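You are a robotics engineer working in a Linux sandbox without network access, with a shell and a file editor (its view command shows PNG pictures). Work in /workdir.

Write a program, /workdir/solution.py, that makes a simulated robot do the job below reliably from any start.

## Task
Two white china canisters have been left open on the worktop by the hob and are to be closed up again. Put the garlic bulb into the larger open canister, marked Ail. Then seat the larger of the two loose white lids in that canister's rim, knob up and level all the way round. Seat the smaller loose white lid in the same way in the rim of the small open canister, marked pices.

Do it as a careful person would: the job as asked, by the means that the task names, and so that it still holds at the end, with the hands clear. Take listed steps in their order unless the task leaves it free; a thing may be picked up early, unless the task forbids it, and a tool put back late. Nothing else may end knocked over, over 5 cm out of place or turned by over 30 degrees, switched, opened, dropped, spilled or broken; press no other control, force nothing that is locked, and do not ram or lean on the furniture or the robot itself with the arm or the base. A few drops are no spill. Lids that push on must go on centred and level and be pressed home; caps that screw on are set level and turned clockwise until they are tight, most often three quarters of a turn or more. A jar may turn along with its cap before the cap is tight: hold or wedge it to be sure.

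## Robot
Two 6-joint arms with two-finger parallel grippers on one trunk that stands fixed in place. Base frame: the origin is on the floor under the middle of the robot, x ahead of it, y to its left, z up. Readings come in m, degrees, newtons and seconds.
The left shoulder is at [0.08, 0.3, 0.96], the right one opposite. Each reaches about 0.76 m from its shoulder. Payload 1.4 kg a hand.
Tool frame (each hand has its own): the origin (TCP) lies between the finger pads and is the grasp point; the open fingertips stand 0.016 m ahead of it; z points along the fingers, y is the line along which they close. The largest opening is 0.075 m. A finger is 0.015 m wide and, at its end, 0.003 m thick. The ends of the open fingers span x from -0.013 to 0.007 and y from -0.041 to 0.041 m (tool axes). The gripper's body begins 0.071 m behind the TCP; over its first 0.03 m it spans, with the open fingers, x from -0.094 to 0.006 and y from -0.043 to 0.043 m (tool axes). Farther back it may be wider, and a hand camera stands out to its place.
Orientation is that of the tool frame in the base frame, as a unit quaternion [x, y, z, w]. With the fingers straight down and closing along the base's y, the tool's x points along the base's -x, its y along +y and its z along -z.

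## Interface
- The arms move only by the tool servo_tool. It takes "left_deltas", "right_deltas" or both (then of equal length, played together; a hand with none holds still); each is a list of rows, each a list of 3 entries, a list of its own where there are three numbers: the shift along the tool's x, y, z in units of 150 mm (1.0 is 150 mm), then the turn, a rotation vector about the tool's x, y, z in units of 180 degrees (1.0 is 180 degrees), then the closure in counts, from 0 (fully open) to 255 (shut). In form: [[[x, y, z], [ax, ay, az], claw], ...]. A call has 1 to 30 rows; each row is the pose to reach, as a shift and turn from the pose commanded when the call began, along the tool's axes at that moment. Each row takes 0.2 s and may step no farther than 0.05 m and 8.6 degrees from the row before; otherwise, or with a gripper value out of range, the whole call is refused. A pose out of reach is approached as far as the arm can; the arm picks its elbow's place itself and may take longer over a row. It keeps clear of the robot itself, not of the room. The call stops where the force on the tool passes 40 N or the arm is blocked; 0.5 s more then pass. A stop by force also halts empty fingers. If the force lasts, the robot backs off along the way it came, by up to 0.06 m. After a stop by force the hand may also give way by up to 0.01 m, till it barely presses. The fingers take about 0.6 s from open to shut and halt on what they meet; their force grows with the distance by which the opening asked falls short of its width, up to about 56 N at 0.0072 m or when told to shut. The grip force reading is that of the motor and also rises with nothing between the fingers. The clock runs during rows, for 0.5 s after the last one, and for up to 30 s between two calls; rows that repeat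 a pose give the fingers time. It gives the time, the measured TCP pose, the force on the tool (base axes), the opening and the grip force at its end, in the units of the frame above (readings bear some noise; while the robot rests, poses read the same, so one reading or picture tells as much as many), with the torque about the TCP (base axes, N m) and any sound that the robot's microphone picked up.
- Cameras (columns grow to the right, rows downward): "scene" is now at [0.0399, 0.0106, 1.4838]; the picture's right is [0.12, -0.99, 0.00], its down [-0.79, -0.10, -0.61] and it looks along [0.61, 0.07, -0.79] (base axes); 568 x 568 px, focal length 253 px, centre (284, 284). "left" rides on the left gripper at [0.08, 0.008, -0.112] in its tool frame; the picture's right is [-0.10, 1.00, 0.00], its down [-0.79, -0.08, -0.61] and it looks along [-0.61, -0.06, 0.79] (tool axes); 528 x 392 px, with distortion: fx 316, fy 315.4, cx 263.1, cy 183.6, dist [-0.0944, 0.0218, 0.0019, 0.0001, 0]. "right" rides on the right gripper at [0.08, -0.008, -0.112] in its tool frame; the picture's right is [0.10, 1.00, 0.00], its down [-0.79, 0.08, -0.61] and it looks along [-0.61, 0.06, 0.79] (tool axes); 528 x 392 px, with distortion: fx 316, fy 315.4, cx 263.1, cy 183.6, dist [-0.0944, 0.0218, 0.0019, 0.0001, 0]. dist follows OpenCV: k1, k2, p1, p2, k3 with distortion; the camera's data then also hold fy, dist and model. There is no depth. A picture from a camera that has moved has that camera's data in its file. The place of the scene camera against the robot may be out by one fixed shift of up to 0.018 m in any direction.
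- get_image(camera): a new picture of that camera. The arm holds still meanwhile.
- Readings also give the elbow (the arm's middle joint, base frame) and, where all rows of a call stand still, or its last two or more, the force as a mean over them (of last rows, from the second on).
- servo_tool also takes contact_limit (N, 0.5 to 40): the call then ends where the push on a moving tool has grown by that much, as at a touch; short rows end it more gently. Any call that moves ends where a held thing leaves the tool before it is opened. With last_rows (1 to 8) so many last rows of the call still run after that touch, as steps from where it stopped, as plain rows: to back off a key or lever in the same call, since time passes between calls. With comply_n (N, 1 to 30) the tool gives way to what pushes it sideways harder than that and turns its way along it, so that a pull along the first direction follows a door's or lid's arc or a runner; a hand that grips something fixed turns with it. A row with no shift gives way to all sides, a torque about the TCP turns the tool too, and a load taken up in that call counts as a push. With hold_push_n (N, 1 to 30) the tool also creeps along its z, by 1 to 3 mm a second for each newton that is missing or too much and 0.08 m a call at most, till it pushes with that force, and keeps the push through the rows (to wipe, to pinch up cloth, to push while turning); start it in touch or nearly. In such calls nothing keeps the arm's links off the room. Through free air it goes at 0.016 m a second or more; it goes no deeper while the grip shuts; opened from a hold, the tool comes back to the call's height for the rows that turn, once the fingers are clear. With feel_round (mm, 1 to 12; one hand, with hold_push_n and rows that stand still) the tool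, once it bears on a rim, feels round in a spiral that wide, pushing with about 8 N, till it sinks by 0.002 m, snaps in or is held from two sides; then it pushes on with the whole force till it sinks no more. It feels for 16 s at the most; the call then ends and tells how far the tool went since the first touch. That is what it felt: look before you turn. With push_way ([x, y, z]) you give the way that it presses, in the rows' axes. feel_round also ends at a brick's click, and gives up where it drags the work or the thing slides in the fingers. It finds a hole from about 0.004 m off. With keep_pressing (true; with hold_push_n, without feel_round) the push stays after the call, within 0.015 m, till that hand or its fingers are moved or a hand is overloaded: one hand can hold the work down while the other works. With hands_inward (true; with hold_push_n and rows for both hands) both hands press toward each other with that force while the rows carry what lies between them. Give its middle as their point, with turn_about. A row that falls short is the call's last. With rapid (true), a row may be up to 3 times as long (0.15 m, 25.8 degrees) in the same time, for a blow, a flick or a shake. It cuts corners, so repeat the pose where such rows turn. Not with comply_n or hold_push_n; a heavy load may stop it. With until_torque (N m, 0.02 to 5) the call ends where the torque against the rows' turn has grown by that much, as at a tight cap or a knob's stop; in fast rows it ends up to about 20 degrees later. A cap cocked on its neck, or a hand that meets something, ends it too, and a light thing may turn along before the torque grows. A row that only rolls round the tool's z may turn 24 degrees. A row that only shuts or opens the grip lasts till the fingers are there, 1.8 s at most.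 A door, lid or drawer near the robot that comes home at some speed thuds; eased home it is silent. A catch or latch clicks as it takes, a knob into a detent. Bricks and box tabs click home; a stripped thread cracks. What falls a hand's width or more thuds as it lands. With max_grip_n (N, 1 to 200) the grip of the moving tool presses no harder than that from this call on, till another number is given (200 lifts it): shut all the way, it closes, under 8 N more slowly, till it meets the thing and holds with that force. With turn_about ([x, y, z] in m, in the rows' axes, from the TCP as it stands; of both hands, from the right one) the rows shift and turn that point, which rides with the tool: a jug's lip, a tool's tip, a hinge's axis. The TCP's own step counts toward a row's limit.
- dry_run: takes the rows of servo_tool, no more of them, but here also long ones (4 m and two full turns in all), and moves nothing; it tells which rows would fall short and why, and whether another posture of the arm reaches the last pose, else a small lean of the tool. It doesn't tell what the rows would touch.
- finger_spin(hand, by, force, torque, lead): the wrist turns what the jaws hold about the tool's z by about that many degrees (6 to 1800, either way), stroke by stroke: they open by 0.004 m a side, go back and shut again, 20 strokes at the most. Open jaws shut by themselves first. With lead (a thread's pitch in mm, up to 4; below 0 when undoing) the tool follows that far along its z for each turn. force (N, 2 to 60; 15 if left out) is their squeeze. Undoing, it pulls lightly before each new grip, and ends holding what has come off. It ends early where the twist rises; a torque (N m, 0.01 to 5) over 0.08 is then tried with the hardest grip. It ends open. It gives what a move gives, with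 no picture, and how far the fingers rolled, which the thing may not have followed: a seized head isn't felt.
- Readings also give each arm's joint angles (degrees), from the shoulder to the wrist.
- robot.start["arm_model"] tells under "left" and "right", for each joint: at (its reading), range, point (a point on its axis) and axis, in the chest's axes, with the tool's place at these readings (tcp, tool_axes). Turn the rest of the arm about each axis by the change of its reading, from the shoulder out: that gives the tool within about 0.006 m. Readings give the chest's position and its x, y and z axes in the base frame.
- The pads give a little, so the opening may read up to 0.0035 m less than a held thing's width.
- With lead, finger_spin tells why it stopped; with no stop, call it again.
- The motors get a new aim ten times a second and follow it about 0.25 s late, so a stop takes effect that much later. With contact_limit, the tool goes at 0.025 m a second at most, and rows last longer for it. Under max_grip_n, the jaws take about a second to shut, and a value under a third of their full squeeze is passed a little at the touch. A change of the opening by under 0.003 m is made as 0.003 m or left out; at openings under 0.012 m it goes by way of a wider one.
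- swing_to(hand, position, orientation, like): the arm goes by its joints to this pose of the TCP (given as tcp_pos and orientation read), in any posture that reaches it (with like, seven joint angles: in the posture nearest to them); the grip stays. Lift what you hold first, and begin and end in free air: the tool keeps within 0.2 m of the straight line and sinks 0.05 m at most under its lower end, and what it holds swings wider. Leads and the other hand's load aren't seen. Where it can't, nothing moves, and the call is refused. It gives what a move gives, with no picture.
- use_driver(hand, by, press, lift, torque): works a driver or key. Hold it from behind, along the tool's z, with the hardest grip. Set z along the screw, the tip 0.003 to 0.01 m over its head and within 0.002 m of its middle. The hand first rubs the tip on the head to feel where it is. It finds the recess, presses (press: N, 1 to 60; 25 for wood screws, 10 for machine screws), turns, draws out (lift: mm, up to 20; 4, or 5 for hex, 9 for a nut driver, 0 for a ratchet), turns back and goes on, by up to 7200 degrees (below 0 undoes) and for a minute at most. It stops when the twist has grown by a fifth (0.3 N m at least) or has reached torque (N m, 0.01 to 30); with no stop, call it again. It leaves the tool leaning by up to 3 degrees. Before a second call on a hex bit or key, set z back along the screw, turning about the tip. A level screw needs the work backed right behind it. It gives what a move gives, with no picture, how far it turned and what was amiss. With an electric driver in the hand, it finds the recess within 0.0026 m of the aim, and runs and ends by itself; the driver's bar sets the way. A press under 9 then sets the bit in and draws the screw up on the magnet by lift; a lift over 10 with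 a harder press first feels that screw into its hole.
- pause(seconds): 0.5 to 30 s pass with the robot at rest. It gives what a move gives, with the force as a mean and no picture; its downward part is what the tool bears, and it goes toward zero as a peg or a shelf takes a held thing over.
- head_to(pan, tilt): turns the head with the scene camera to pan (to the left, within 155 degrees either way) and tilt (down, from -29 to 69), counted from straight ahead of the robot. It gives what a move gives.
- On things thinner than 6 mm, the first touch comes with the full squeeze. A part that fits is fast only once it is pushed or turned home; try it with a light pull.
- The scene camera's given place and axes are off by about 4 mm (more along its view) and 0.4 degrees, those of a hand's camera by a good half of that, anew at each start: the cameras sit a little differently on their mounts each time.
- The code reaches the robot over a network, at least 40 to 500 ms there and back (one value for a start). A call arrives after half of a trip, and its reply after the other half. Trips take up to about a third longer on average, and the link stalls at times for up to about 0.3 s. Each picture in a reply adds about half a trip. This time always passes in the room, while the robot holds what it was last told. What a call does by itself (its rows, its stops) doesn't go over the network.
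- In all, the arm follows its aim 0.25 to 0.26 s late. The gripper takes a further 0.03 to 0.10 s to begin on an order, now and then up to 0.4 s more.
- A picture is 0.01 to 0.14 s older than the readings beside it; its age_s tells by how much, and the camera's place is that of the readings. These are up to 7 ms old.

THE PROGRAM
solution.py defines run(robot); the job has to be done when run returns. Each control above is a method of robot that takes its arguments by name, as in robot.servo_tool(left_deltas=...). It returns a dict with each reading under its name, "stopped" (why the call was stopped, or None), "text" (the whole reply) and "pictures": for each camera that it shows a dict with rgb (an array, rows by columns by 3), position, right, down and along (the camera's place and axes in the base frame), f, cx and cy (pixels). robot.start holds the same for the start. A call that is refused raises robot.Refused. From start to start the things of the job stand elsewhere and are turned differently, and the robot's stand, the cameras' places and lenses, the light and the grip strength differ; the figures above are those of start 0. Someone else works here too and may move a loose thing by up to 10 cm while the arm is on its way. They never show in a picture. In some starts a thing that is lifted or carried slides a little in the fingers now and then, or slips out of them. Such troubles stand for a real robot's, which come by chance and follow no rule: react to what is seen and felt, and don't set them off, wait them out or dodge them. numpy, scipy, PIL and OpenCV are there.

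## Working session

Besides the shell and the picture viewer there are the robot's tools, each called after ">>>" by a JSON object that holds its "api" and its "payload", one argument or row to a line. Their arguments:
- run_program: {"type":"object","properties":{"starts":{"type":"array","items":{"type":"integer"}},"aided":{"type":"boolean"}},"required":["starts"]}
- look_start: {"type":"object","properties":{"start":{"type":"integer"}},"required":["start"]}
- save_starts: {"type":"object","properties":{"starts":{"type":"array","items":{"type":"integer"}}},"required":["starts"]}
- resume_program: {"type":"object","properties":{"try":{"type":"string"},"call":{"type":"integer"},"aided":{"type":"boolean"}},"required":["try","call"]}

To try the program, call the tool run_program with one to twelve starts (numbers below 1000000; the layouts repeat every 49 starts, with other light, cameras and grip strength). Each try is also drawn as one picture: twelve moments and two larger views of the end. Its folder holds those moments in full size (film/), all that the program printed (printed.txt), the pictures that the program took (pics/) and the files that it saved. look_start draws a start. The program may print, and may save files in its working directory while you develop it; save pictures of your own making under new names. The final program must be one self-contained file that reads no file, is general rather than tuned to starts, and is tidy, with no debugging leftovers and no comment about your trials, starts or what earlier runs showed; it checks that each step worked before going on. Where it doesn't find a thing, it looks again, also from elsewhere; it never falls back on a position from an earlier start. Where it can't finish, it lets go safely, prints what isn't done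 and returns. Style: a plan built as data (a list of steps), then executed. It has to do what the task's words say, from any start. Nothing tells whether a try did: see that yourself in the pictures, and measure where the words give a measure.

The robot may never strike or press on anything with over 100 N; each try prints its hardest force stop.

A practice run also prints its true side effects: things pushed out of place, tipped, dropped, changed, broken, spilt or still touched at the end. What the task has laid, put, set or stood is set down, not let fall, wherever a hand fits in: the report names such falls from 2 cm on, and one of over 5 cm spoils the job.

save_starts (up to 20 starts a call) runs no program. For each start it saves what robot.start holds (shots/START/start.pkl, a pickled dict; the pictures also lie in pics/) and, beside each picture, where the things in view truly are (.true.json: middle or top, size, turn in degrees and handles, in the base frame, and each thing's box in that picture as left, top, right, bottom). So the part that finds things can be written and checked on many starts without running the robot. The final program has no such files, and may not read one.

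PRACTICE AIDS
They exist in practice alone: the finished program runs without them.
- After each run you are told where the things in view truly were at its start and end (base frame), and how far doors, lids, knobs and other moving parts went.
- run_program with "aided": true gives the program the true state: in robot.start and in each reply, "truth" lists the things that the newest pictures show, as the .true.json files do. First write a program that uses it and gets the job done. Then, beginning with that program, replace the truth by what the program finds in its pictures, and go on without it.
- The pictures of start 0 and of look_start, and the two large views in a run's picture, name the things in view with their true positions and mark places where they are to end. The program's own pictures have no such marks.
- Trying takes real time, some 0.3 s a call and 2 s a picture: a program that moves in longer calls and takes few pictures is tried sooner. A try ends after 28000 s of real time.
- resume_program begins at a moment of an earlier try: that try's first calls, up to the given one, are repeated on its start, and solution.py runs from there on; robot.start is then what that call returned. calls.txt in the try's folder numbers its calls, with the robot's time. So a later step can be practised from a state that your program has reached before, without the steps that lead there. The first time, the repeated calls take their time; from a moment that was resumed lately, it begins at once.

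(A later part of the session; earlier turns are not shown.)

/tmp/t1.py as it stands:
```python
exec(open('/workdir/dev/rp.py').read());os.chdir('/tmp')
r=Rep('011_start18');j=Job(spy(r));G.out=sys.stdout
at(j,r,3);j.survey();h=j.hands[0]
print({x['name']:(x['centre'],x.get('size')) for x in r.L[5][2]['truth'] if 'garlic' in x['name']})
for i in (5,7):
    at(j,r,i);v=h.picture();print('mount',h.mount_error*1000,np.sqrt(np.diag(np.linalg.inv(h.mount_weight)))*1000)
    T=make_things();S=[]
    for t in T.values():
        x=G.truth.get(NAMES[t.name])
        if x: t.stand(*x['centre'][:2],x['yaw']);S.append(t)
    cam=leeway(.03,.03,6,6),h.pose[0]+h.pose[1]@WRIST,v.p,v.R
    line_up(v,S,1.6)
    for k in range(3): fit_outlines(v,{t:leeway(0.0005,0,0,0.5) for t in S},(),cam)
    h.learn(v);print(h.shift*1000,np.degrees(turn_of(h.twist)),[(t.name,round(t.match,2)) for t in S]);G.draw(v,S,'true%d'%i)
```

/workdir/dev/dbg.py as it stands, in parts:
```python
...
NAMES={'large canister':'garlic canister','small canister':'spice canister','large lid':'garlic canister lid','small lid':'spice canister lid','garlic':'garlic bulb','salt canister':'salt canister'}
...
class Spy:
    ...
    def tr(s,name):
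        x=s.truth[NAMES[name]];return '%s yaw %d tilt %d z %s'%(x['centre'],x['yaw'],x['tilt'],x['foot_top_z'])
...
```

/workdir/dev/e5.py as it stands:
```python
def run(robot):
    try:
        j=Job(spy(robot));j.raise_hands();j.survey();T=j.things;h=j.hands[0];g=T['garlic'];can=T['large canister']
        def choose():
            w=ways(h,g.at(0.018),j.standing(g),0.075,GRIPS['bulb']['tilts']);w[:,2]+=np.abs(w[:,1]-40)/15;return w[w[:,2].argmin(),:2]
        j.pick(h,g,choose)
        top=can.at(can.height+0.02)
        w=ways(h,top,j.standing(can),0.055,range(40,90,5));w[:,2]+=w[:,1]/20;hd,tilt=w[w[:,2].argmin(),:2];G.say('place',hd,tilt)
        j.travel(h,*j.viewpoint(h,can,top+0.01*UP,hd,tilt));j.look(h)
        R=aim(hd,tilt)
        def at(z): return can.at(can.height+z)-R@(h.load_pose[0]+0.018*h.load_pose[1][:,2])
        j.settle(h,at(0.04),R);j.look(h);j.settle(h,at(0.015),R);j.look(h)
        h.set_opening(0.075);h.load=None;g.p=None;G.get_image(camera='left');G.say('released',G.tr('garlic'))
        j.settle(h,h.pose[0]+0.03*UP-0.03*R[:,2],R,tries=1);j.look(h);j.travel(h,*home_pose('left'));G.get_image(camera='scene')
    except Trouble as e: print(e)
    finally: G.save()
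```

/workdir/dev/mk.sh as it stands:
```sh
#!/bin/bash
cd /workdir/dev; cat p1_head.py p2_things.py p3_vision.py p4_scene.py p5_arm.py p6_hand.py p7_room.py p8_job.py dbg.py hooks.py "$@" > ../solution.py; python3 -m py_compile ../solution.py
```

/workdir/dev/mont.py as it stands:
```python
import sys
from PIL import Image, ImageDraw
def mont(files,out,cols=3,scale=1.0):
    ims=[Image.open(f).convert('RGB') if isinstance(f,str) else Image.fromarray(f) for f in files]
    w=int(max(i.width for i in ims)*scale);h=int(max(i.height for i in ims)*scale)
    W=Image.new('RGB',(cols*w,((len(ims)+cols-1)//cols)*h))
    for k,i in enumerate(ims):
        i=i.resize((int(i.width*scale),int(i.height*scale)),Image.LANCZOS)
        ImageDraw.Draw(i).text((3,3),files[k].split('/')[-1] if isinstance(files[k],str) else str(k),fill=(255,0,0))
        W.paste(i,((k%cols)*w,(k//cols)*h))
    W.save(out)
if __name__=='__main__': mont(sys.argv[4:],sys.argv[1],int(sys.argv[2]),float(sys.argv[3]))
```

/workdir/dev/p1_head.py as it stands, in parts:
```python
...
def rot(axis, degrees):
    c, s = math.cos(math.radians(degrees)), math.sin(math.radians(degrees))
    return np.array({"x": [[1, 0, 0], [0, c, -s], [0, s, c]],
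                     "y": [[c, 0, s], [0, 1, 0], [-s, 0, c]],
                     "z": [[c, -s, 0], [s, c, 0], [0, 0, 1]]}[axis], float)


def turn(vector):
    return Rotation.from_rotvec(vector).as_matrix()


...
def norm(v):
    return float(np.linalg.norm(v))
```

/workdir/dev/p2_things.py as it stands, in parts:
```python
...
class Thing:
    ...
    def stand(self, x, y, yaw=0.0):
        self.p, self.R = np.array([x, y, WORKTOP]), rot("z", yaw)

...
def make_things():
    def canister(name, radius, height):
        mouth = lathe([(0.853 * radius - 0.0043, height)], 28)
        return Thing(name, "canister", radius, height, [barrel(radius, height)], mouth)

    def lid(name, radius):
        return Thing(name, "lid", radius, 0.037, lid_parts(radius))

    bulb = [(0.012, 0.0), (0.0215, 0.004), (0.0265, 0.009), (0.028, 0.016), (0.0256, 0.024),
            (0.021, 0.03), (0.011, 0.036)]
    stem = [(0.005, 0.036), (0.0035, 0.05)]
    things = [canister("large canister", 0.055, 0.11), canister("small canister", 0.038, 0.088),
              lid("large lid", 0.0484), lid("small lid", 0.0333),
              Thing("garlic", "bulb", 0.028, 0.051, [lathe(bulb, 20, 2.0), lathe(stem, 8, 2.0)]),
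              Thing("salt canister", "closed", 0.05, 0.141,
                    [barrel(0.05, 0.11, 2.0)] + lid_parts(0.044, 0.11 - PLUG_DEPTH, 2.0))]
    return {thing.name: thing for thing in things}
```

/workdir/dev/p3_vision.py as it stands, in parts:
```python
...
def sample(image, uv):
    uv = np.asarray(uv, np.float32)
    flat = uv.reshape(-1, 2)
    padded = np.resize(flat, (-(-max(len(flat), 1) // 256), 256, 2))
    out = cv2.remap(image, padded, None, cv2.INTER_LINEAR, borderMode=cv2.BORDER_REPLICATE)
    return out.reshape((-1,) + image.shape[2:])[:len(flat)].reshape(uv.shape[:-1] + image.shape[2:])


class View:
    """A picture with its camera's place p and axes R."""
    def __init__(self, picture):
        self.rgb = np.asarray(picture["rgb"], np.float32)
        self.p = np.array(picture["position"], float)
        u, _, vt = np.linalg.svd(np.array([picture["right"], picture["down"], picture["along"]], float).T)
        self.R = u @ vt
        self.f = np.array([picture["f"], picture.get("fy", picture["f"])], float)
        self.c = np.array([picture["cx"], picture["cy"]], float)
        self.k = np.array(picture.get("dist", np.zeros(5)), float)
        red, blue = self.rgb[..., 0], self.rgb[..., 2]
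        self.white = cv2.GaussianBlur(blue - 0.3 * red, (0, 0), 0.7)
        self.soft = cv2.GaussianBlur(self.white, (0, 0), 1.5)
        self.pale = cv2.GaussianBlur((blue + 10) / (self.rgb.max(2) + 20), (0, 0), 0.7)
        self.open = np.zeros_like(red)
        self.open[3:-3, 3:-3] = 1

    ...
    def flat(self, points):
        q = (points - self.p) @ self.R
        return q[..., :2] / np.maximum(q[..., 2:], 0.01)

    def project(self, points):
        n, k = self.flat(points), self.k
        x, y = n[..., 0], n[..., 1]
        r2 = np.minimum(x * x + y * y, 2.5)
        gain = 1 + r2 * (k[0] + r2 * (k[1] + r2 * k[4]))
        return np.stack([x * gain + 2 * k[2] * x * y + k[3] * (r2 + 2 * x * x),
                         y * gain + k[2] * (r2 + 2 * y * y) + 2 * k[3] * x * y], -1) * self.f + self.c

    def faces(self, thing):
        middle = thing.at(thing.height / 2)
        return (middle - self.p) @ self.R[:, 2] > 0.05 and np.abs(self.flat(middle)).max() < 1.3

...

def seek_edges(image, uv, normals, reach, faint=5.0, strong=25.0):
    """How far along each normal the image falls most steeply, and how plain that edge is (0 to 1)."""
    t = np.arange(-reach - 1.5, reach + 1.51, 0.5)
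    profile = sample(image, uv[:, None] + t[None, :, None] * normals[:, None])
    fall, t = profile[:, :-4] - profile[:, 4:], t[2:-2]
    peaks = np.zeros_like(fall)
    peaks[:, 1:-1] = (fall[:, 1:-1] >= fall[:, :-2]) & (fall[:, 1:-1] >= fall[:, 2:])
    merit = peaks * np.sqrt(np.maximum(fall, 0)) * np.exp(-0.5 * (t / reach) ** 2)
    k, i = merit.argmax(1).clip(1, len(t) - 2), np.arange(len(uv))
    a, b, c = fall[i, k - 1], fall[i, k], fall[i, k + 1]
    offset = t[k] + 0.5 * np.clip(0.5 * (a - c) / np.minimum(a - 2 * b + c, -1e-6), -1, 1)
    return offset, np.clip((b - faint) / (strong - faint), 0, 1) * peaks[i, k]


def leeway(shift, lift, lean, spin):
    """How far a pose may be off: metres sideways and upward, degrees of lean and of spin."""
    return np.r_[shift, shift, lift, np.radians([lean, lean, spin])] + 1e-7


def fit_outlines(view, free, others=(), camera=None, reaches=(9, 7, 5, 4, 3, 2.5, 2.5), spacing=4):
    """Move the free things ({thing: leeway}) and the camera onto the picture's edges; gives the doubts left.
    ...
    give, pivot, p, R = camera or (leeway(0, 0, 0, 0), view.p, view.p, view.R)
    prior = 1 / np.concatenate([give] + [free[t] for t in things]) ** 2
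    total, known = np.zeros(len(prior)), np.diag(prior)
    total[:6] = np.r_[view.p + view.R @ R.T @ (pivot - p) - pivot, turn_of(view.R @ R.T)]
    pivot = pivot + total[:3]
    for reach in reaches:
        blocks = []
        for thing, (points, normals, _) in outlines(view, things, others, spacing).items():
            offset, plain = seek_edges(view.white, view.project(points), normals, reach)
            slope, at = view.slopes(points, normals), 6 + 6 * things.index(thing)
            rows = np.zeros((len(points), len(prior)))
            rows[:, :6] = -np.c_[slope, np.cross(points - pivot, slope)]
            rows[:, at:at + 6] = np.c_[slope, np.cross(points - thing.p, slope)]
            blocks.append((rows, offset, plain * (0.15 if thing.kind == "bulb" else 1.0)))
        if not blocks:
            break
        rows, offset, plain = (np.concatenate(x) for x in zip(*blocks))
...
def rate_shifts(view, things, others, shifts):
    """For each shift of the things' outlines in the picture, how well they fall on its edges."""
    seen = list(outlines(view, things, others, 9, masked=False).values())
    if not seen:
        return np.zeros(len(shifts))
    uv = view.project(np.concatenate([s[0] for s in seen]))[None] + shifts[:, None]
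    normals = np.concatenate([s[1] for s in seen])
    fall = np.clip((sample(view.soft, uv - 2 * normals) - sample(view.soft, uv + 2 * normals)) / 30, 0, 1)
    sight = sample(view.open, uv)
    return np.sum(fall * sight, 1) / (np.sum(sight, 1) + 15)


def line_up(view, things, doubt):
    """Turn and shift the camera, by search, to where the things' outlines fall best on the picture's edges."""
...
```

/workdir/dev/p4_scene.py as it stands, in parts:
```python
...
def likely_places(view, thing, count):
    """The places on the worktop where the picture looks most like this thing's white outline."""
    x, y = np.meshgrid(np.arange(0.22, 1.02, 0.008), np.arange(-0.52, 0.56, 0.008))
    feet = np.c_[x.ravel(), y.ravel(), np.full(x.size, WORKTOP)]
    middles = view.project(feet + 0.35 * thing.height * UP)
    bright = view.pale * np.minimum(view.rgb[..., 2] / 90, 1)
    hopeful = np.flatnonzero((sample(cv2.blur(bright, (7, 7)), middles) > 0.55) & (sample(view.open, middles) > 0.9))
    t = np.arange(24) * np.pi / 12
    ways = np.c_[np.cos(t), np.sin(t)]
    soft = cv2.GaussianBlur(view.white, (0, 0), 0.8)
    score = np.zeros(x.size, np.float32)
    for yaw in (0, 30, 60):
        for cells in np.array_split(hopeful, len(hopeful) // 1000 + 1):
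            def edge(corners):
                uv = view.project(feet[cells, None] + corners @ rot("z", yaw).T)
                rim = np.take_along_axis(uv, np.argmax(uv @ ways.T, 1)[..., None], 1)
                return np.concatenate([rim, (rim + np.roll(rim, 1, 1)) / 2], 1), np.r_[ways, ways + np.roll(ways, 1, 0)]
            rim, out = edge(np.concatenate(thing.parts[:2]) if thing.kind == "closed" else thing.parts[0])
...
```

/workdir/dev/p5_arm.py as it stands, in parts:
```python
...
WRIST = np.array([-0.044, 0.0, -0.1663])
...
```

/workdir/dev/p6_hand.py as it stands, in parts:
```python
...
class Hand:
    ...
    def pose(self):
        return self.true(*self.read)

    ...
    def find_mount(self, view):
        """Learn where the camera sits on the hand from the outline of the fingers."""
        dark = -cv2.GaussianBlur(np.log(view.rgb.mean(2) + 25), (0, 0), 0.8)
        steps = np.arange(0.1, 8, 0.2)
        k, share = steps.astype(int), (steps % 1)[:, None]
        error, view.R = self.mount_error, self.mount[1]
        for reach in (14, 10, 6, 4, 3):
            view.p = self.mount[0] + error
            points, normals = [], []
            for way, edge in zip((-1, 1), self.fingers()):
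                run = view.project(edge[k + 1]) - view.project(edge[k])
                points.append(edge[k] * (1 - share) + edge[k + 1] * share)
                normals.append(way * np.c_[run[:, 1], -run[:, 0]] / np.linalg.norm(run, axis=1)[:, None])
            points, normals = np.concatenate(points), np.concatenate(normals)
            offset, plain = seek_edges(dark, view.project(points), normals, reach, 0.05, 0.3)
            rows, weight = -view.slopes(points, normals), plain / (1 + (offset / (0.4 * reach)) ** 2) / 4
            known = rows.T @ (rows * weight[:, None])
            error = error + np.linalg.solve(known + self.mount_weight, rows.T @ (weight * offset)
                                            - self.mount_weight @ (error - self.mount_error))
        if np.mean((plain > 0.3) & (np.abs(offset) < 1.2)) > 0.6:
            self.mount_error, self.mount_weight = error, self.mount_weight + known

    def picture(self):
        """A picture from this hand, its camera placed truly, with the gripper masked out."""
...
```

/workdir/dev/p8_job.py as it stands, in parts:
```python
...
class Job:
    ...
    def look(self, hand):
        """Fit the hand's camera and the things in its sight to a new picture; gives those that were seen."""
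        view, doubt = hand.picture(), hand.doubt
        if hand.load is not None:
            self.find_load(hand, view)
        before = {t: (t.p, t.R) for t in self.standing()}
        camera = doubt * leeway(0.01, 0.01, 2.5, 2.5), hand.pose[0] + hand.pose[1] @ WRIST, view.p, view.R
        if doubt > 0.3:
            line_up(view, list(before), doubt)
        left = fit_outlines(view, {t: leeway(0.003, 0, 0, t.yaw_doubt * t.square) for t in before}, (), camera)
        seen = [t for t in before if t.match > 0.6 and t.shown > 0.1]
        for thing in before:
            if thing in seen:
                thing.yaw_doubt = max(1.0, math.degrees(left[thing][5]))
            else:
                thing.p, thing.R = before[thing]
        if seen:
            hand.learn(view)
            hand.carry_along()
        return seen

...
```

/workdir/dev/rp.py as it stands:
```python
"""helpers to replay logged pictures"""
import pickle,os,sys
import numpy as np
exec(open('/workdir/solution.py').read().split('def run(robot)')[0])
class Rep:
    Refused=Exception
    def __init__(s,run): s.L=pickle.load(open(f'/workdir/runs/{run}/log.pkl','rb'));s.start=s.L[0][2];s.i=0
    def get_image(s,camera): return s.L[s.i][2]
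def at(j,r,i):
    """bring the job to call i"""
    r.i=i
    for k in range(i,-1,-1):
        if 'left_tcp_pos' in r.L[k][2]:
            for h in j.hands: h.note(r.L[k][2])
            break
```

View /tmp/m.png

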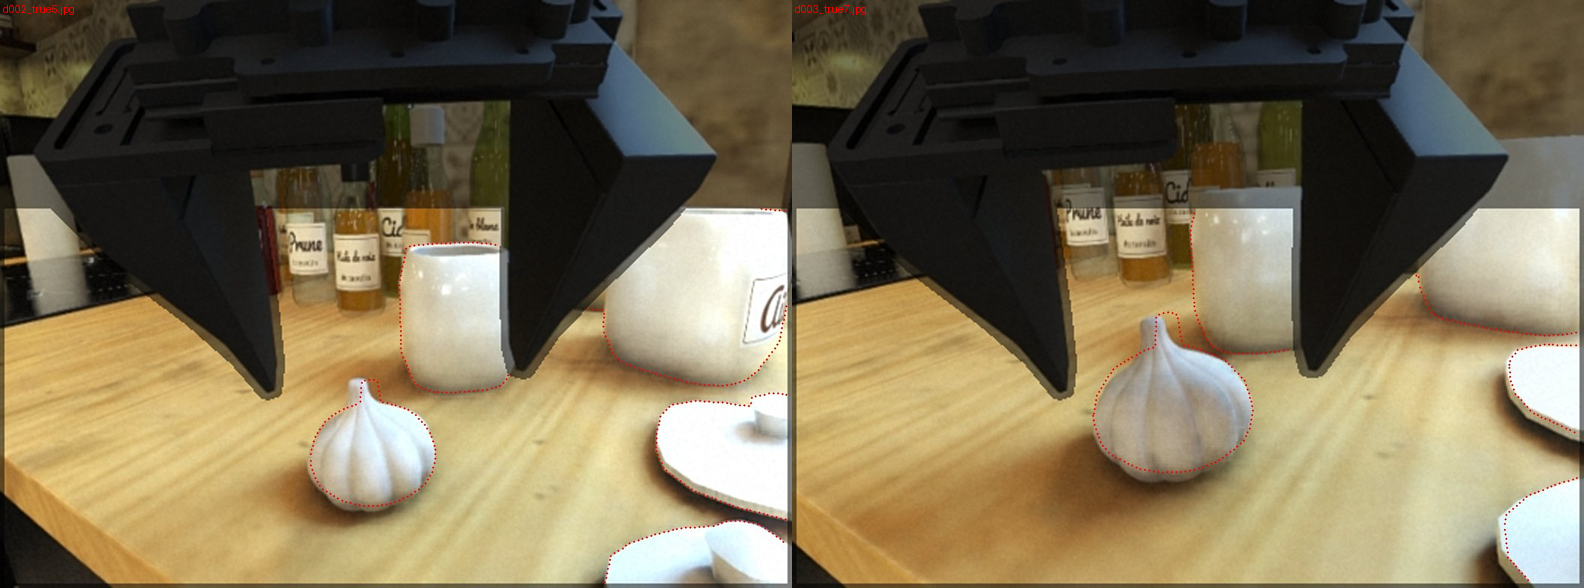

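```bash
cat > /tmp/t2.py <<'E'
exec(open('/workdir/dev/rp.py').read());os.chdir('/tmp')
ims=[]
for run,i,s in (('011_start18',7,'left'),('009_start2',20,'right'),('009_start2',32,'right')):
    r=Rep(run);v=View(r.L[i][2]['pictures'][s]);rgb=v.rgb;R,Gc,B=np.moveaxis(rgb,2,0)
    a=B-0.3*R;b=255*(B+10)/(rgb.max(2)+20)
    c=np.minimum(B/70,1)*(B+4)/(np.maximum(R,Gc)+12)
    d=0.35*B+230*np.minimum(c,1)**1.5-70
    ims.append(np.hstack([rgb[...,::-1]]+[np.dstack([np.clip(x,0,255)]*3) for x in (a*1.3,d)])[::-1,::-1][100:])
cv2.imwrite('/tmp/m.png',np.vstack(ims))
E
python3 /tmp/t2.py
```

```text
[ WARN:0@0.566] global loadsave.cpp:1063 imwrite_ Unsupported depth image for selected encoder is fallbacked to CV_8U.
```

View /tmp/m.png

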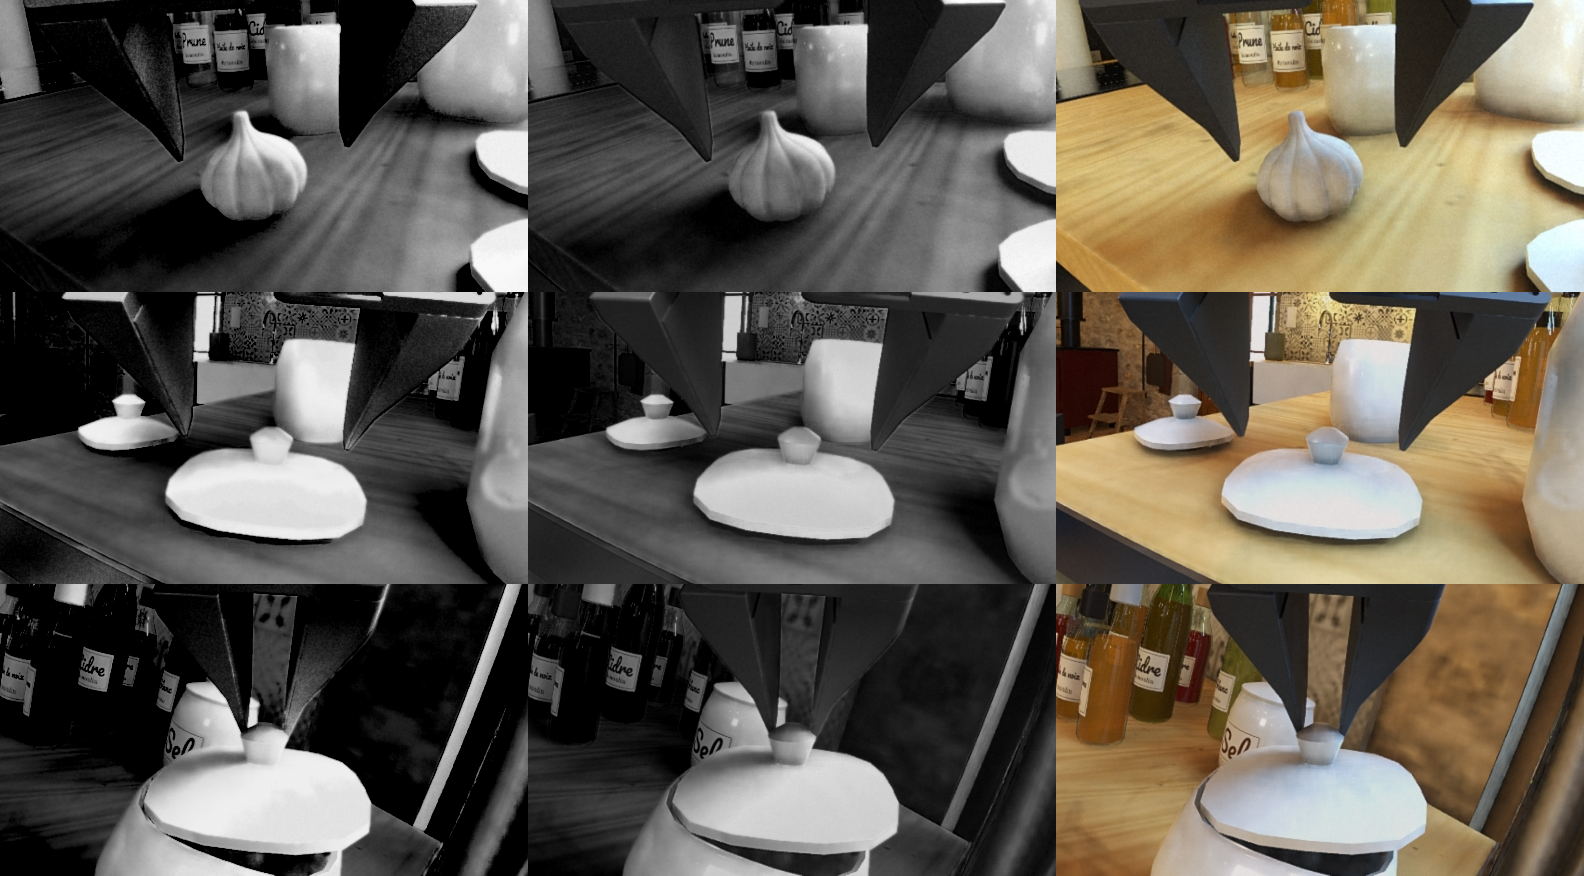

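```bash
cd /workdir/dev; python3 - <<'E'
s=open('p3_vision.py').read()
s=s.replace('''        red, blue = self.rgb[..., 0], self.rgb[..., 2]
        self.white = cv2.GaussianBlur(blue - 0.3 * red, (0, 0), 0.7)
        self.soft = cv2.GaussianBlur(self.white, (0, 0), 1.5)
''','''        red, blue = self.rgb[..., 0], self.rgb[..., 2]
        self.fine, self.soft = (cv2.GaussianBlur(self.rgb, (0, 0), blur) for blur in (0.7, 1.5))
''')
s=s.replace('''def seek_edges(image, uv, normals, reach, faint=5.0, strong=25.0):
    """How far along each normal the image falls most steeply, and how plain that edge is (0 to 1)."""''','''def off_white(step):
    """How much a step in colour looks like the edge of something white."""
    return np.maximum(step[..., 2] - 0.3 * step[..., 0], 0.3 * np.linalg.norm(step, axis=-1))


def seek_edges(image, uv, normals, reach, measure=off_white, faint=4.0, strong=22.0):
    """How far along each normal the image's steepest step lies, and how plain that edge is (0 to 1)."""''')
s=s.replace("fall, t = profile[:, :-4] - profile[:, 4:], t[2:-2]","fall, t = measure(profile[:, :-4] - profile[:, 4:]), t[2:-2]")
s=s.replace("seek_edges(view.white,","seek_edges(view.fine,")
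s=s.replace("fall = np.clip((sample(view.soft, uv - 2 * normals) - sample(view.soft, uv + 2 * normals)) / 30, 0, 1)","fall = np.minimum(off_white(sample(view.soft, uv - 2 * normals) - sample(view.soft, uv + 2 * normals)) / 30, 1)")
open('p3_vision.py','w').write(s)
s=open('p4_scene.py').read()
s=s.replace("soft = cv2.GaussianBlur(view.white, (0, 0), 0.8)","soft = view.fine[..., 2] - 0.3 * view.fine[..., 0]")
open('p4_scene.py','w').write(s)
s=open('p6_hand.py').read()
s=s.replace("dark = -cv2.GaussianBlur(np.log","light = cv2.GaussianBlur(np.log").replace("seek_edges(dark, view.project(points), normals, reach, 0.05, 0.3)","seek_edges(light, view.project(points), normals, reach, np.negative, 0.05, 0.3)")
open('p6_hand.py','w').write(s)
s=open('p2_things.py').read()
a=s.index("    bulb = [");b=s.index("    things = [")
s=s[:a]+"""    bulb = [(0.017, 0.0), (0.023, 0.003), (0.027, 0.009), (0.028, 0.015), (0.0255, 0.023), (0.019, 0.03),
            (0.008, 0.036)]
    stem = [(0.005, 0.036), (0.0035, 0.05)]
"""+s[b:]
open('p2_things.py','w').write(s)
E
./mk.sh e5.py; cd /tmp; rm -f d00*true*; python3 t1.py;  python3 /workdir/dev/mont.py /tmp/m.png 2 0.75 d00*true*; cat /tmp/t_scene.py | head -30
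```

```text
[1 0s] survey lc(567,-38,21)0.88 sc(595,136,87)0.90 ll(439,39,44)0.99 sl(377,129,1)0.99 gg(486,217,0)0.88 sc(741,-82,-0)0.84
{'garlic bulb': ([0.49, 0.228, 0.926], [0.056, 0.056, 0.051]), 'garlic canister': ([0.574, -0.027, 0.955], [0.11, 0.11, 0.11]), 'garlic canister lid': ([0.445, 0.049, 0.918], [0.097, 0.092, 0.037])}
mount [-0.8 -0.4 -1.3] [0.3 0.1 0.6]
[ 2.1  3.  -1.2] [ 0.   1.2 -2.6] [('large canister', 0.64), ('small canister', 0.66), ('large lid', 0.94), ('small lid', 0.99), ('garlic', 0.72), ('salt canister', 0.45)]
mount [-0.7 -0.4 -1.4] [0.2 0.1 0.4]
[-1.   2.2 -6.1] [ 0.3 -0.3 -2.5] [('large canister', 0.57), ('small canister', 0.61), ('large lid', 0.56), ('small lid', 0.63), ('garlic', 0.69), ('salt canister', 0.01)]
import sys,json,pickle,time,glob
exec(''.join(open(f'/workdir/dev/{f}').read() for f in ('p1_head.py','p2_things.py','p3_vision.py','p4_scene.py','p5_arm.py','dbg.py')))
p=np.array([0.45,0.1,1.0]);R=aim(10,40,20);q=solve_arm('left',p,R)[0];print(q,abs(arm_pose('left',q)[0]-p).max(),abs(arm_pose('left',q)[1]-R).max())
M={};E=[]
for f in sorted(glob.glob('/workdir/shots/*/start.pkl')):
    s=f.split('/')[-2]
    d=pickle.load(open(f,'rb'));v=View(d['pictures']['scene'])
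    T={x['name']:x for x in json.load(open(f'/workdir/shots/{s}/pics/000_scene.true.json'))['things']}
    th=make_things();F=find_standing(v,list(th.values()),[])
    e={t.name:t.p[:2]-T[NAMES[t.name]]['centre'][:2] for t in F if NAMES[t.name] in T};m=np.median(list(e.values()),0)
    for t in th.values():
        M.setdefault(t.name,[]).append(t.merit)
        if t not in F: print(s,'missing',t.name)
        elif t.name in e and norm(e[t.name]-m)>0.008: print(s,t.name,(e[t.name]-m)*1000,round(t.merit,2))
for k in M: print(k,np.round(np.sort(M[k])[:6]*100))
```

View /tmp/m.png

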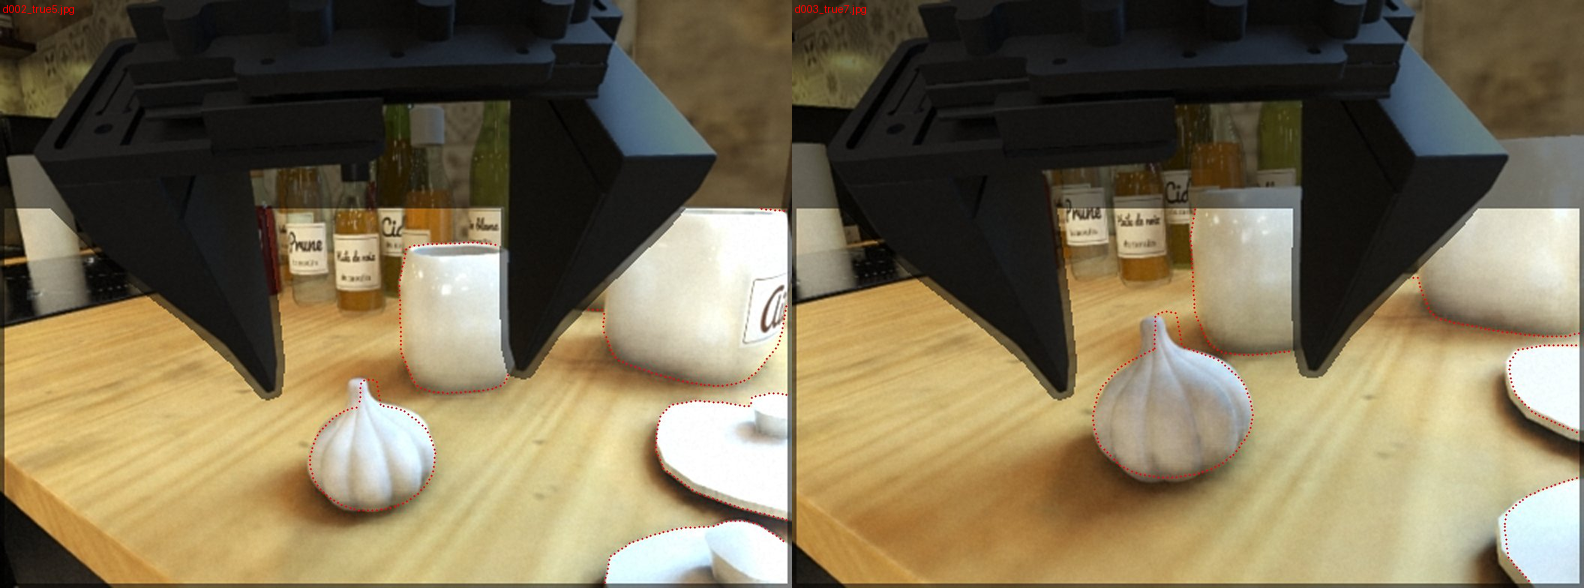

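```bash
cd /workdir/dev; python3 - <<'E'
s=open('p3_vision.py').read()
s=s.replace('''        red, blue = self.rgb[..., 0], self.rgb[..., 2]
        self.fine, self.soft = (cv2.GaussianBlur(self.rgb, (0, 0), blur) for blur in (0.7, 1.5))
''','''        red, green, blue = np.moveaxis(self.rgb, 2, 0)
        white = 0.4 * blue + 130 * np.minimum(blue / 70, 1) * np.minimum((blue + 4) / (np.maximum(red, green) + 12), 1)
        self.fine, self.soft = (cv2.GaussianBlur(np.dstack([self.rgb, white]), (0, 0), blur) for blur in (0.7, 1.5))
''')
s=s.replace("return np.maximum(step[..., 2] - 0.3 * step[..., 0], 0.3 * np.linalg.norm(step, axis=-1))","return np.maximum(step[..., 3], 0.2 * np.linalg.norm(step[..., :3], axis=-1))")
open('p3_vision.py','w').write(s)
E
./mk.sh e5.py
cat > /tmp/bench.py <<'E'
exec(open('/workdir/dev/rp.py').read());os.chdir('/tmp');import glob,time
cv2.setNumThreads(1)
def pictures(runs,every=1):
    for run in runs:
        r=Rep(run);j=Job(r);tr={};n=0;held={}
        for i,(name,k,rep) in enumerate(r.L):
            for x in rep.get('truth',[]): tr[x['name']]=x
            if name=='get_image' and k['camera']!='scene':
                at(j,r,i);h=j.hands[k['camera']=='right']
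                if h.opening<0.04 or 0.05<h.opening<0.06: continue
                v=h.picture();T=make_things();S=[]
                for t in T.values():
                    x=tr.get(NAMES[t.name])
                    if x and x['centre'][2]<.96 and x['tilt']<2 and abs(x['foot_top_z'][0]-.9)<.002: t.stand(*x['centre'][:2],x['yaw']);S.append(t)
                n+=1
                if n%every==0: yield run,i,h,v,S
def bench(runs,every=1,verbose=False):
    rng=np.random.default_rng(0);out=[]
    for run,i,h,v,S in pictures(runs,every):
        P0={t:(t.p,t.R) for t in S};piv=h.pose[0]+h.pose[1]@WRIST
        vis=[t for t in S if v.faces(t) and np.abs(v.flat(t.at(t.height/2))).max()<.6]
        if not vis: continue
        t0=min(vis,key=lambda t:norm(t.p-h.pose[0]));p,R=v.p,v.R;res=[]
        for k in range(5):
            for t in S: t.p,t.R=P0[t];t.p=t.p+rng.normal(0,.0015,3)*(1,1,0)*(k>0);t.R=rot('z',rng.normal(0,2)*(k>0))@t.R
            Q=turn(rng.normal(0,.017,3)*(k>0));v.p,v.R=piv+Q@(p-piv)+rng.normal(0,.004,3)*(k>0),Q@R;d=1.0 if k else 1.6
            cam=d*leeway(.01,.01,2.5,2.5),piv,v.p,v.R
            line_up(v,S,d);fit_outlines(v,{t:leeway(.003,0,0,3*t.square) for t in S},(),cam)
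            res.append(np.r_[v.R.T@(t0.at(t0.height*.7)-v.p)*1000,t0.match])
            if k==0: p,R=v.p,v.R
        res=np.array(res);e=np.linalg.norm(res[:,:3]-np.median(res[:,:3],0),axis=1);out.append((e.max(),res[:,3].mean()))
        if verbose and(e.max()>2.5 or res[:,3].min()<.65): print(run,i,t0.name,'spread',e,'match',(res[:,3]*100).astype(int),'shown %.2f'%t0.shown)
    out=np.array(out);print(len(out),'median spread %.2f  >2.5mm: %d  match %.3f'%(np.median(out[:,0]),(out[:,0]>2.5).sum(),out[:,1].mean()))
if __name__=='__main__': bench(sys.argv[1:],1,True)
E
cd /tmp; time python3 bench.py 011_start18 008_start2
```

```text
008_start2 25 salt canister spread [0.3 0.1 8.8 0.7 0.1] match [94 94 22 93 93] shown 0.52
008_start2 39 salt canister spread [2.  1.1 4.  3.3 2.7] match [0 0 0 0 0] shown 0.00
8 median spread 1.54  >2.5mm: 2  match 0.761
real	1m26.490s
user	1m7.185s
sys	0m2.420s
```

```bash
cd /workdir/dev; python3 - <<'E'
s=open('p3_vision.py').read()
s=s.replace("self.fine, self.soft = (cv2.GaussianBlur(np.dstack([self.rgb, white]), (0, 0), blur) for blur in (0.7, 1.5))","self.fine = cv2.GaussianBlur(np.dstack([self.rgb, white]), (0, 0), 0.7)\n        self.soft = cv2.GaussianBlur(white, (0, 0), 1.5)")
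s=s.replace("fall = np.minimum(off_white(sample(view.soft, uv - 2 * normals) - sample(view.soft, uv + 2 * normals)) / 30, 1)","fall = np.clip((sample(view.soft, uv - 2 * normals) - sample(view.soft, uv + 2 * normals)) / 30, 0, 1)")
s=s.replace("""    uv = view.project(np.concatenate([s[0] for s in seen]))[None] + shifts[:, None]
    normals = np.concatenate([s[1] for s in seen])
""","""    uv, normals = view.project(np.concatenate([s[0] for s in seen])), np.concatenate([s[1] for s in seen])
    near = np.all(np.abs(uv - view.c) < view.c + 20 + np.abs(shifts).max(0), 1)
    uv, normals = (uv[near] + shifts[:, None]).astype(np.float32), normals[near].astype(np.float32)
""")
s=s.replace("""    flat = uv.reshape(-1, 2)
    padded = np.resize(flat, (-(-max(len(flat), 1) // 256), 256, 2))
    out = cv2.remap(image, padded, None, cv2.INTER_LINEAR, borderMode=cv2.BORDER_REPLICATE)
""","""    flat = uv.reshape(-1, 2)
    padded = np.zeros((len(flat) // 256 + 1, 256, 2), np.float32)
    padded.reshape(-1, 2)[:len(flat)] = flat
    out = cv2.remap(image, padded, None, cv2.INTER_LINEAR, borderMode=cv2.BORDER_REPLICATE)
""")
open('p3_vision.py','w').write(s)
s=open('p8_job.py').read().replace("t.match > 0.6 and","t.match > 0.5 and");open('p8_job.py','w').write(s)
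E
./mk.sh e5.py; cd /tmp; export OMP_NUM_THREADS=1; time python3 bench.py 011_start18 008_start2;  python3 t1.py | tail -1
```

```text
011_start18 7 garlic spread [1.8 5.5 0.3 0.3 0.5] match [72 61 72 70 72] shown 1.00
008_start2 25 salt canister spread [0.3 0.1 8.8 0.7 0.1] match [94 94 22 93 93] shown 0.52
008_start2 39 salt canister spread [2.  1.1 4.  3.3 2.7] match [0 0 0 0 0] shown 0.00
8 median spread 1.63  >2.5mm: 3  match 0.758
[3.  2.3 0.2] [ 0.4  1.8 -2.3] [('large canister', 0.55), ('small canister', 0.55), ('large lid', 0.93), ('small lid', 0.8), ('garlic', 0.6), ('salt canister', 0.0)]
real	0m33.562s
user	0m28.867s
sys	0m0.319s
```

>>> {"api": "run_program", "payload": {
  "starts": [18],
  "aided": true
}}

```text
start 18: the program ran to its end; ended at 57 s after 33 calls; force stops 0; side effects: none; picture: runs/012_start18/film.png
truly, at the start (base frame, m): garlic bulb middle [0.49, 0.228, 0.926], turned -153.0 degrees; garlic canister middle [0.574, -0.027, 0.955], turned -68.0 degrees; garlic canister lid middle [0.445, 0.049, 0.918], turned -45.0 degrees; spice canister lid middle [0.383, 0.14, 0.918], turned -179.0 degrees; spice canister middle [0.602, 0.148, 0.944], turned 84.0 degrees; dishwasher program dial middle [0.459, -0.102, 0.777], turned to 0.0 degrees (shut 0.0, open 240.0); dishwasher power button middle [0.423, -0.053, 0.771], slid to -0.0 (shut 0.0, open 0.002); dishwasher start button middle [0.664, -0.294, 0.771], slid to -0.0 (shut 0.0, open 0.002); salt canister middle [0.75, -0.071, 0.955], turned -135.0 degrees; salt canister lid middle [0.75, -0.071, 1.022], turned -135.0 degrees
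truly, at the end (base frame, m): garlic canister middle [0.574, -0.027, 0.955], turned -68.0 degrees; garlic canister lid middle [0.445, 0.049, 0.918], turned -45.0 degrees; spice canister lid middle [0.383, 0.14, 0.918], turned -179.0 degrees; spice canister middle [0.602, 0.148, 0.944], turned 84.0 degrees; dishwasher program dial middle [0.459, -0.102, 0.777], turned to 0.0 degrees (shut 0.0, open 240.0)
truly, parts that move: dishwasher program dial turns from 0 (shut) to 240 (open) degrees: 0 at the start, 0 to 0 on the way, 0 at the end; dishwasher power button slides from 0 (shut) to 2 (open) mm: -0 at the start, -0 to -0 on the way, -0 at the end; dishwasher start button slides from 0 (shut) to 2 (open) mm: -0 at the start, -0 to -0 on the way, -0 at the end
```

```bash
cd /workdir/runs/012_start18; cut -c1-260 dbg.txt; python3 ../../dev/mont.py /tmp/m.png 3 0.5 $(ls d0*.jpg | tail -6)
```

```text
[1 4s]   send left 14  err [-1.4  0.2 -4.3] 1.3deg spare 123 q4 67 F [ 2.7 -1.3 -0.9] op 75.1 
[2 7s]   send right 14  err [ 0.2  0.8 -0.5] 0.7deg spare 123 q4 67 F [0.6 0.6 0.2] op 75.1 
[3 7s] survey lc(567,-38,21)0.86 sc(595,136,-4)0.89 ll(439,39,44)0.98 sl(377,129,-0)0.98 gg(485,217,0)0.91 sc(742,-82,-0)0.84
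[4 17s]   send left 11  err [0.5 0.4 4.5] 0.4deg spare 166 q4 34 F [-0.6  0.2  2.1] op 75.1 
[5 17s] look left lc:0.62/0.49 sc:0.73/0.71 ll:0.96/0.49 sl:0.98/0.25 gg:0.74/1.00 shift [-3.2 -8.3 -1.8] twist [ 0.2  1.1 -2.3] tilt 37 
[6 21s]   send left 4  err [-5.3 -0.8 -1. ] 0.8deg spare 163 q4 26 F [-3.5  0.1 -1. ] op 75.1 
[7 21s] look left lc:0.64/0.26 sc:0.60/0.41 ll:0.92/0.22 sl:0.69/0.12 gg:0.65/1.00 shift [-3.3 -9.6 -2.1] twist [ 0.2  1.2 -2.3] tilt 37 
[8 23s]   send left 3  err [-0.3 -1.3  5.4] 0.6deg spare 167 q4 18 F [-2.5 -0.7  0.4] op 75.1 
[9 24s]   send left 2  err [ 2.1 -1.5  6.7] 0.9deg spare 170 q4 18 F [0.7 0.4 2.3] op 75.1 
[10 26s]   send left 2  err [ 0.6 -1.   3.4] 0.5deg spare 171 q4 18 F [ 1.8 -0.8  1.5] op 75.1 
[11 26s] look left lc:0.62/0.18 sc:0.80/0.13 gg:0.75/0.87 shift [-3.1 -9.7 -1.5] twist [ 0.1  1.4 -2.4] tilt 37 
[12 27s]   send left 2  err [-1.2 -0.1 -0.1] 0.1deg spare 170 q4 18 F [-1.2  0.   0.4] op 75.1 
[13 28s]   send left 2  err [-1.8 -0.  -2.1] 0.4deg spare 170 q4 18 F [-1.1  0.3 -0.3] op 75.1 
[14 29s]   send left 2  err [-2.2 -0.  -3.4] 0.8deg spare 170 q4 18 F [-0.4 -1.  -1.1] op 75.1 
[15 29s] look left lc:0.70/0.18 sc:0.69/0.14 gg:0.76/0.87 shift [-3.1 -9.8 -1.4] twist [ 0.1  1.3 -2.4] tilt 38 
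[16 33s]   send left 5  err [-2.1 -0.4 -3.3] 0.7deg spare 170 q4 18 F [-0.6 -0.4 -0.5] op 53.7 {'max_grip_n': 14}
[17 35s]   send left 4  err [-1.  -0.3 -9.1] 1.5deg spare 152 q4 27 F [ 0.5 -0.2 -3.1] op 53.7 
[18 35s] look left lc:0.73/0.23 sc:0.75/0.18 ll:0.86/0.12 sc:0.88/0.16 shift [-3.6 -9.6 -1.9] twist [ 0.   1.  -2.2] tilt 38 LOAD 0.63 0.72 grip [-2.1 -1.5  0.3] lean 0.4 yaw 0 TRUE [0.485, 0.23, 0.962] yaw -153 tilt 1 z [0.936, 0.988]
[18 35s] place -33.92194210553944 55.0
[19 38s]   send left 11  err [ 0.1  1.4 -1. ] 0.2deg spare 50 q4 55 F [-3.3  2.9 -3.7] op 53.4 
[20 38s] look left lc:0.84/0.41 sc:0.92/0.54 sc:0.93/0.23 shift [-3.5 -9.9 -0.4] twist [-0.   1.6 -2.2] tilt 38 LOAD 0.34 0.70 grip [-2.1 -1.5  0.3] lean 0.5 yaw -22 TRUE [0.457, 0.051, 1.081] yaw -175 tilt 3 z [1.053, 1.109]
[21 42s]   send left 9  err [-1.4  1.5  0.5] 0.6deg spare 25 q4 33 F [-12.5   7.5  -6.5] op 53.4 
[22 43s]   send left 2  err [-0.2  1.1  0.5] 0.6deg spare 28 q4 32 F [ 1.4 -1.3  1.4] op 53.4 
[23 44s]   send left 2  err [ 0.5  0.7 -6.3] 1.3deg spare 29 q4 31 F [ 4.1 -2.6  1.5] op 53.4 
[24 44s] look left lc:0.81/0.23 sc:0.96/0.18 shift [ -4.  -10.6  -5.1] twist [ 0.2  1.4 -1.9] tilt 55 LOAD 0.55 0.64 grip [-0.4  1.3 -5.4] lean 16.9 yaw -23 TRUE [0.574, -0.026, 1.046] yaw -175 tilt 17 z [1.01, 1.082]
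[25 46s]   send left 2  err [-0.1  2.1 -8.8] 1.5deg spare 34 q4 27 F [ 2.9 -1.7  1.1] op 53.4 
[26 47s]   send left 2  err [ 0.   1.8 -9.5] 1.5deg spare 34 q4 27 F [ 2.  -0.6 -0.6] op 53.4 
[27 47s] look left lc:0.69/0.27 sc?:0.93/0.09 shift [ -3.8 -10.1  -5.5] twist [-0.   1.4 -1.9] tilt 55 LOAD 0.52 0.71 grip [-9.4 -0.1  3.6] lean 17.3 yaw -22 TRUE [0.577, -0.029, 1.029] yaw -174 tilt 17 z [0.993, 1.066]
[28 49s]   send left 3  err [-0.9  0.4 -9.1] 1.5deg spare 34 q4 27 F [ 2.7 -1.7  0.2] op 75.1 
[29 49s] released [0.58, -0.03, 0.932] yaw 165 tilt 3 z [0.905, 0.96]
[30 51s]   send left 4  err [  2.9  -1.3 -11.2] 1.1deg spare 29 q4 35 F [-1.4  0.4 -3.2] op 75.1 
[31 51s] look left lc:0.84/0.39 sc:0.89/0.51 shift [ -4.4 -11.2  -3.6] twist [ 0.   1.6 -1.8] tilt 55 
[32 57s]   send left 23  err [ 4.  -0.2  0.7] 0.5deg spare 119 q4 65 F [-0.3 -1.2  0.4] op 75.1 
```

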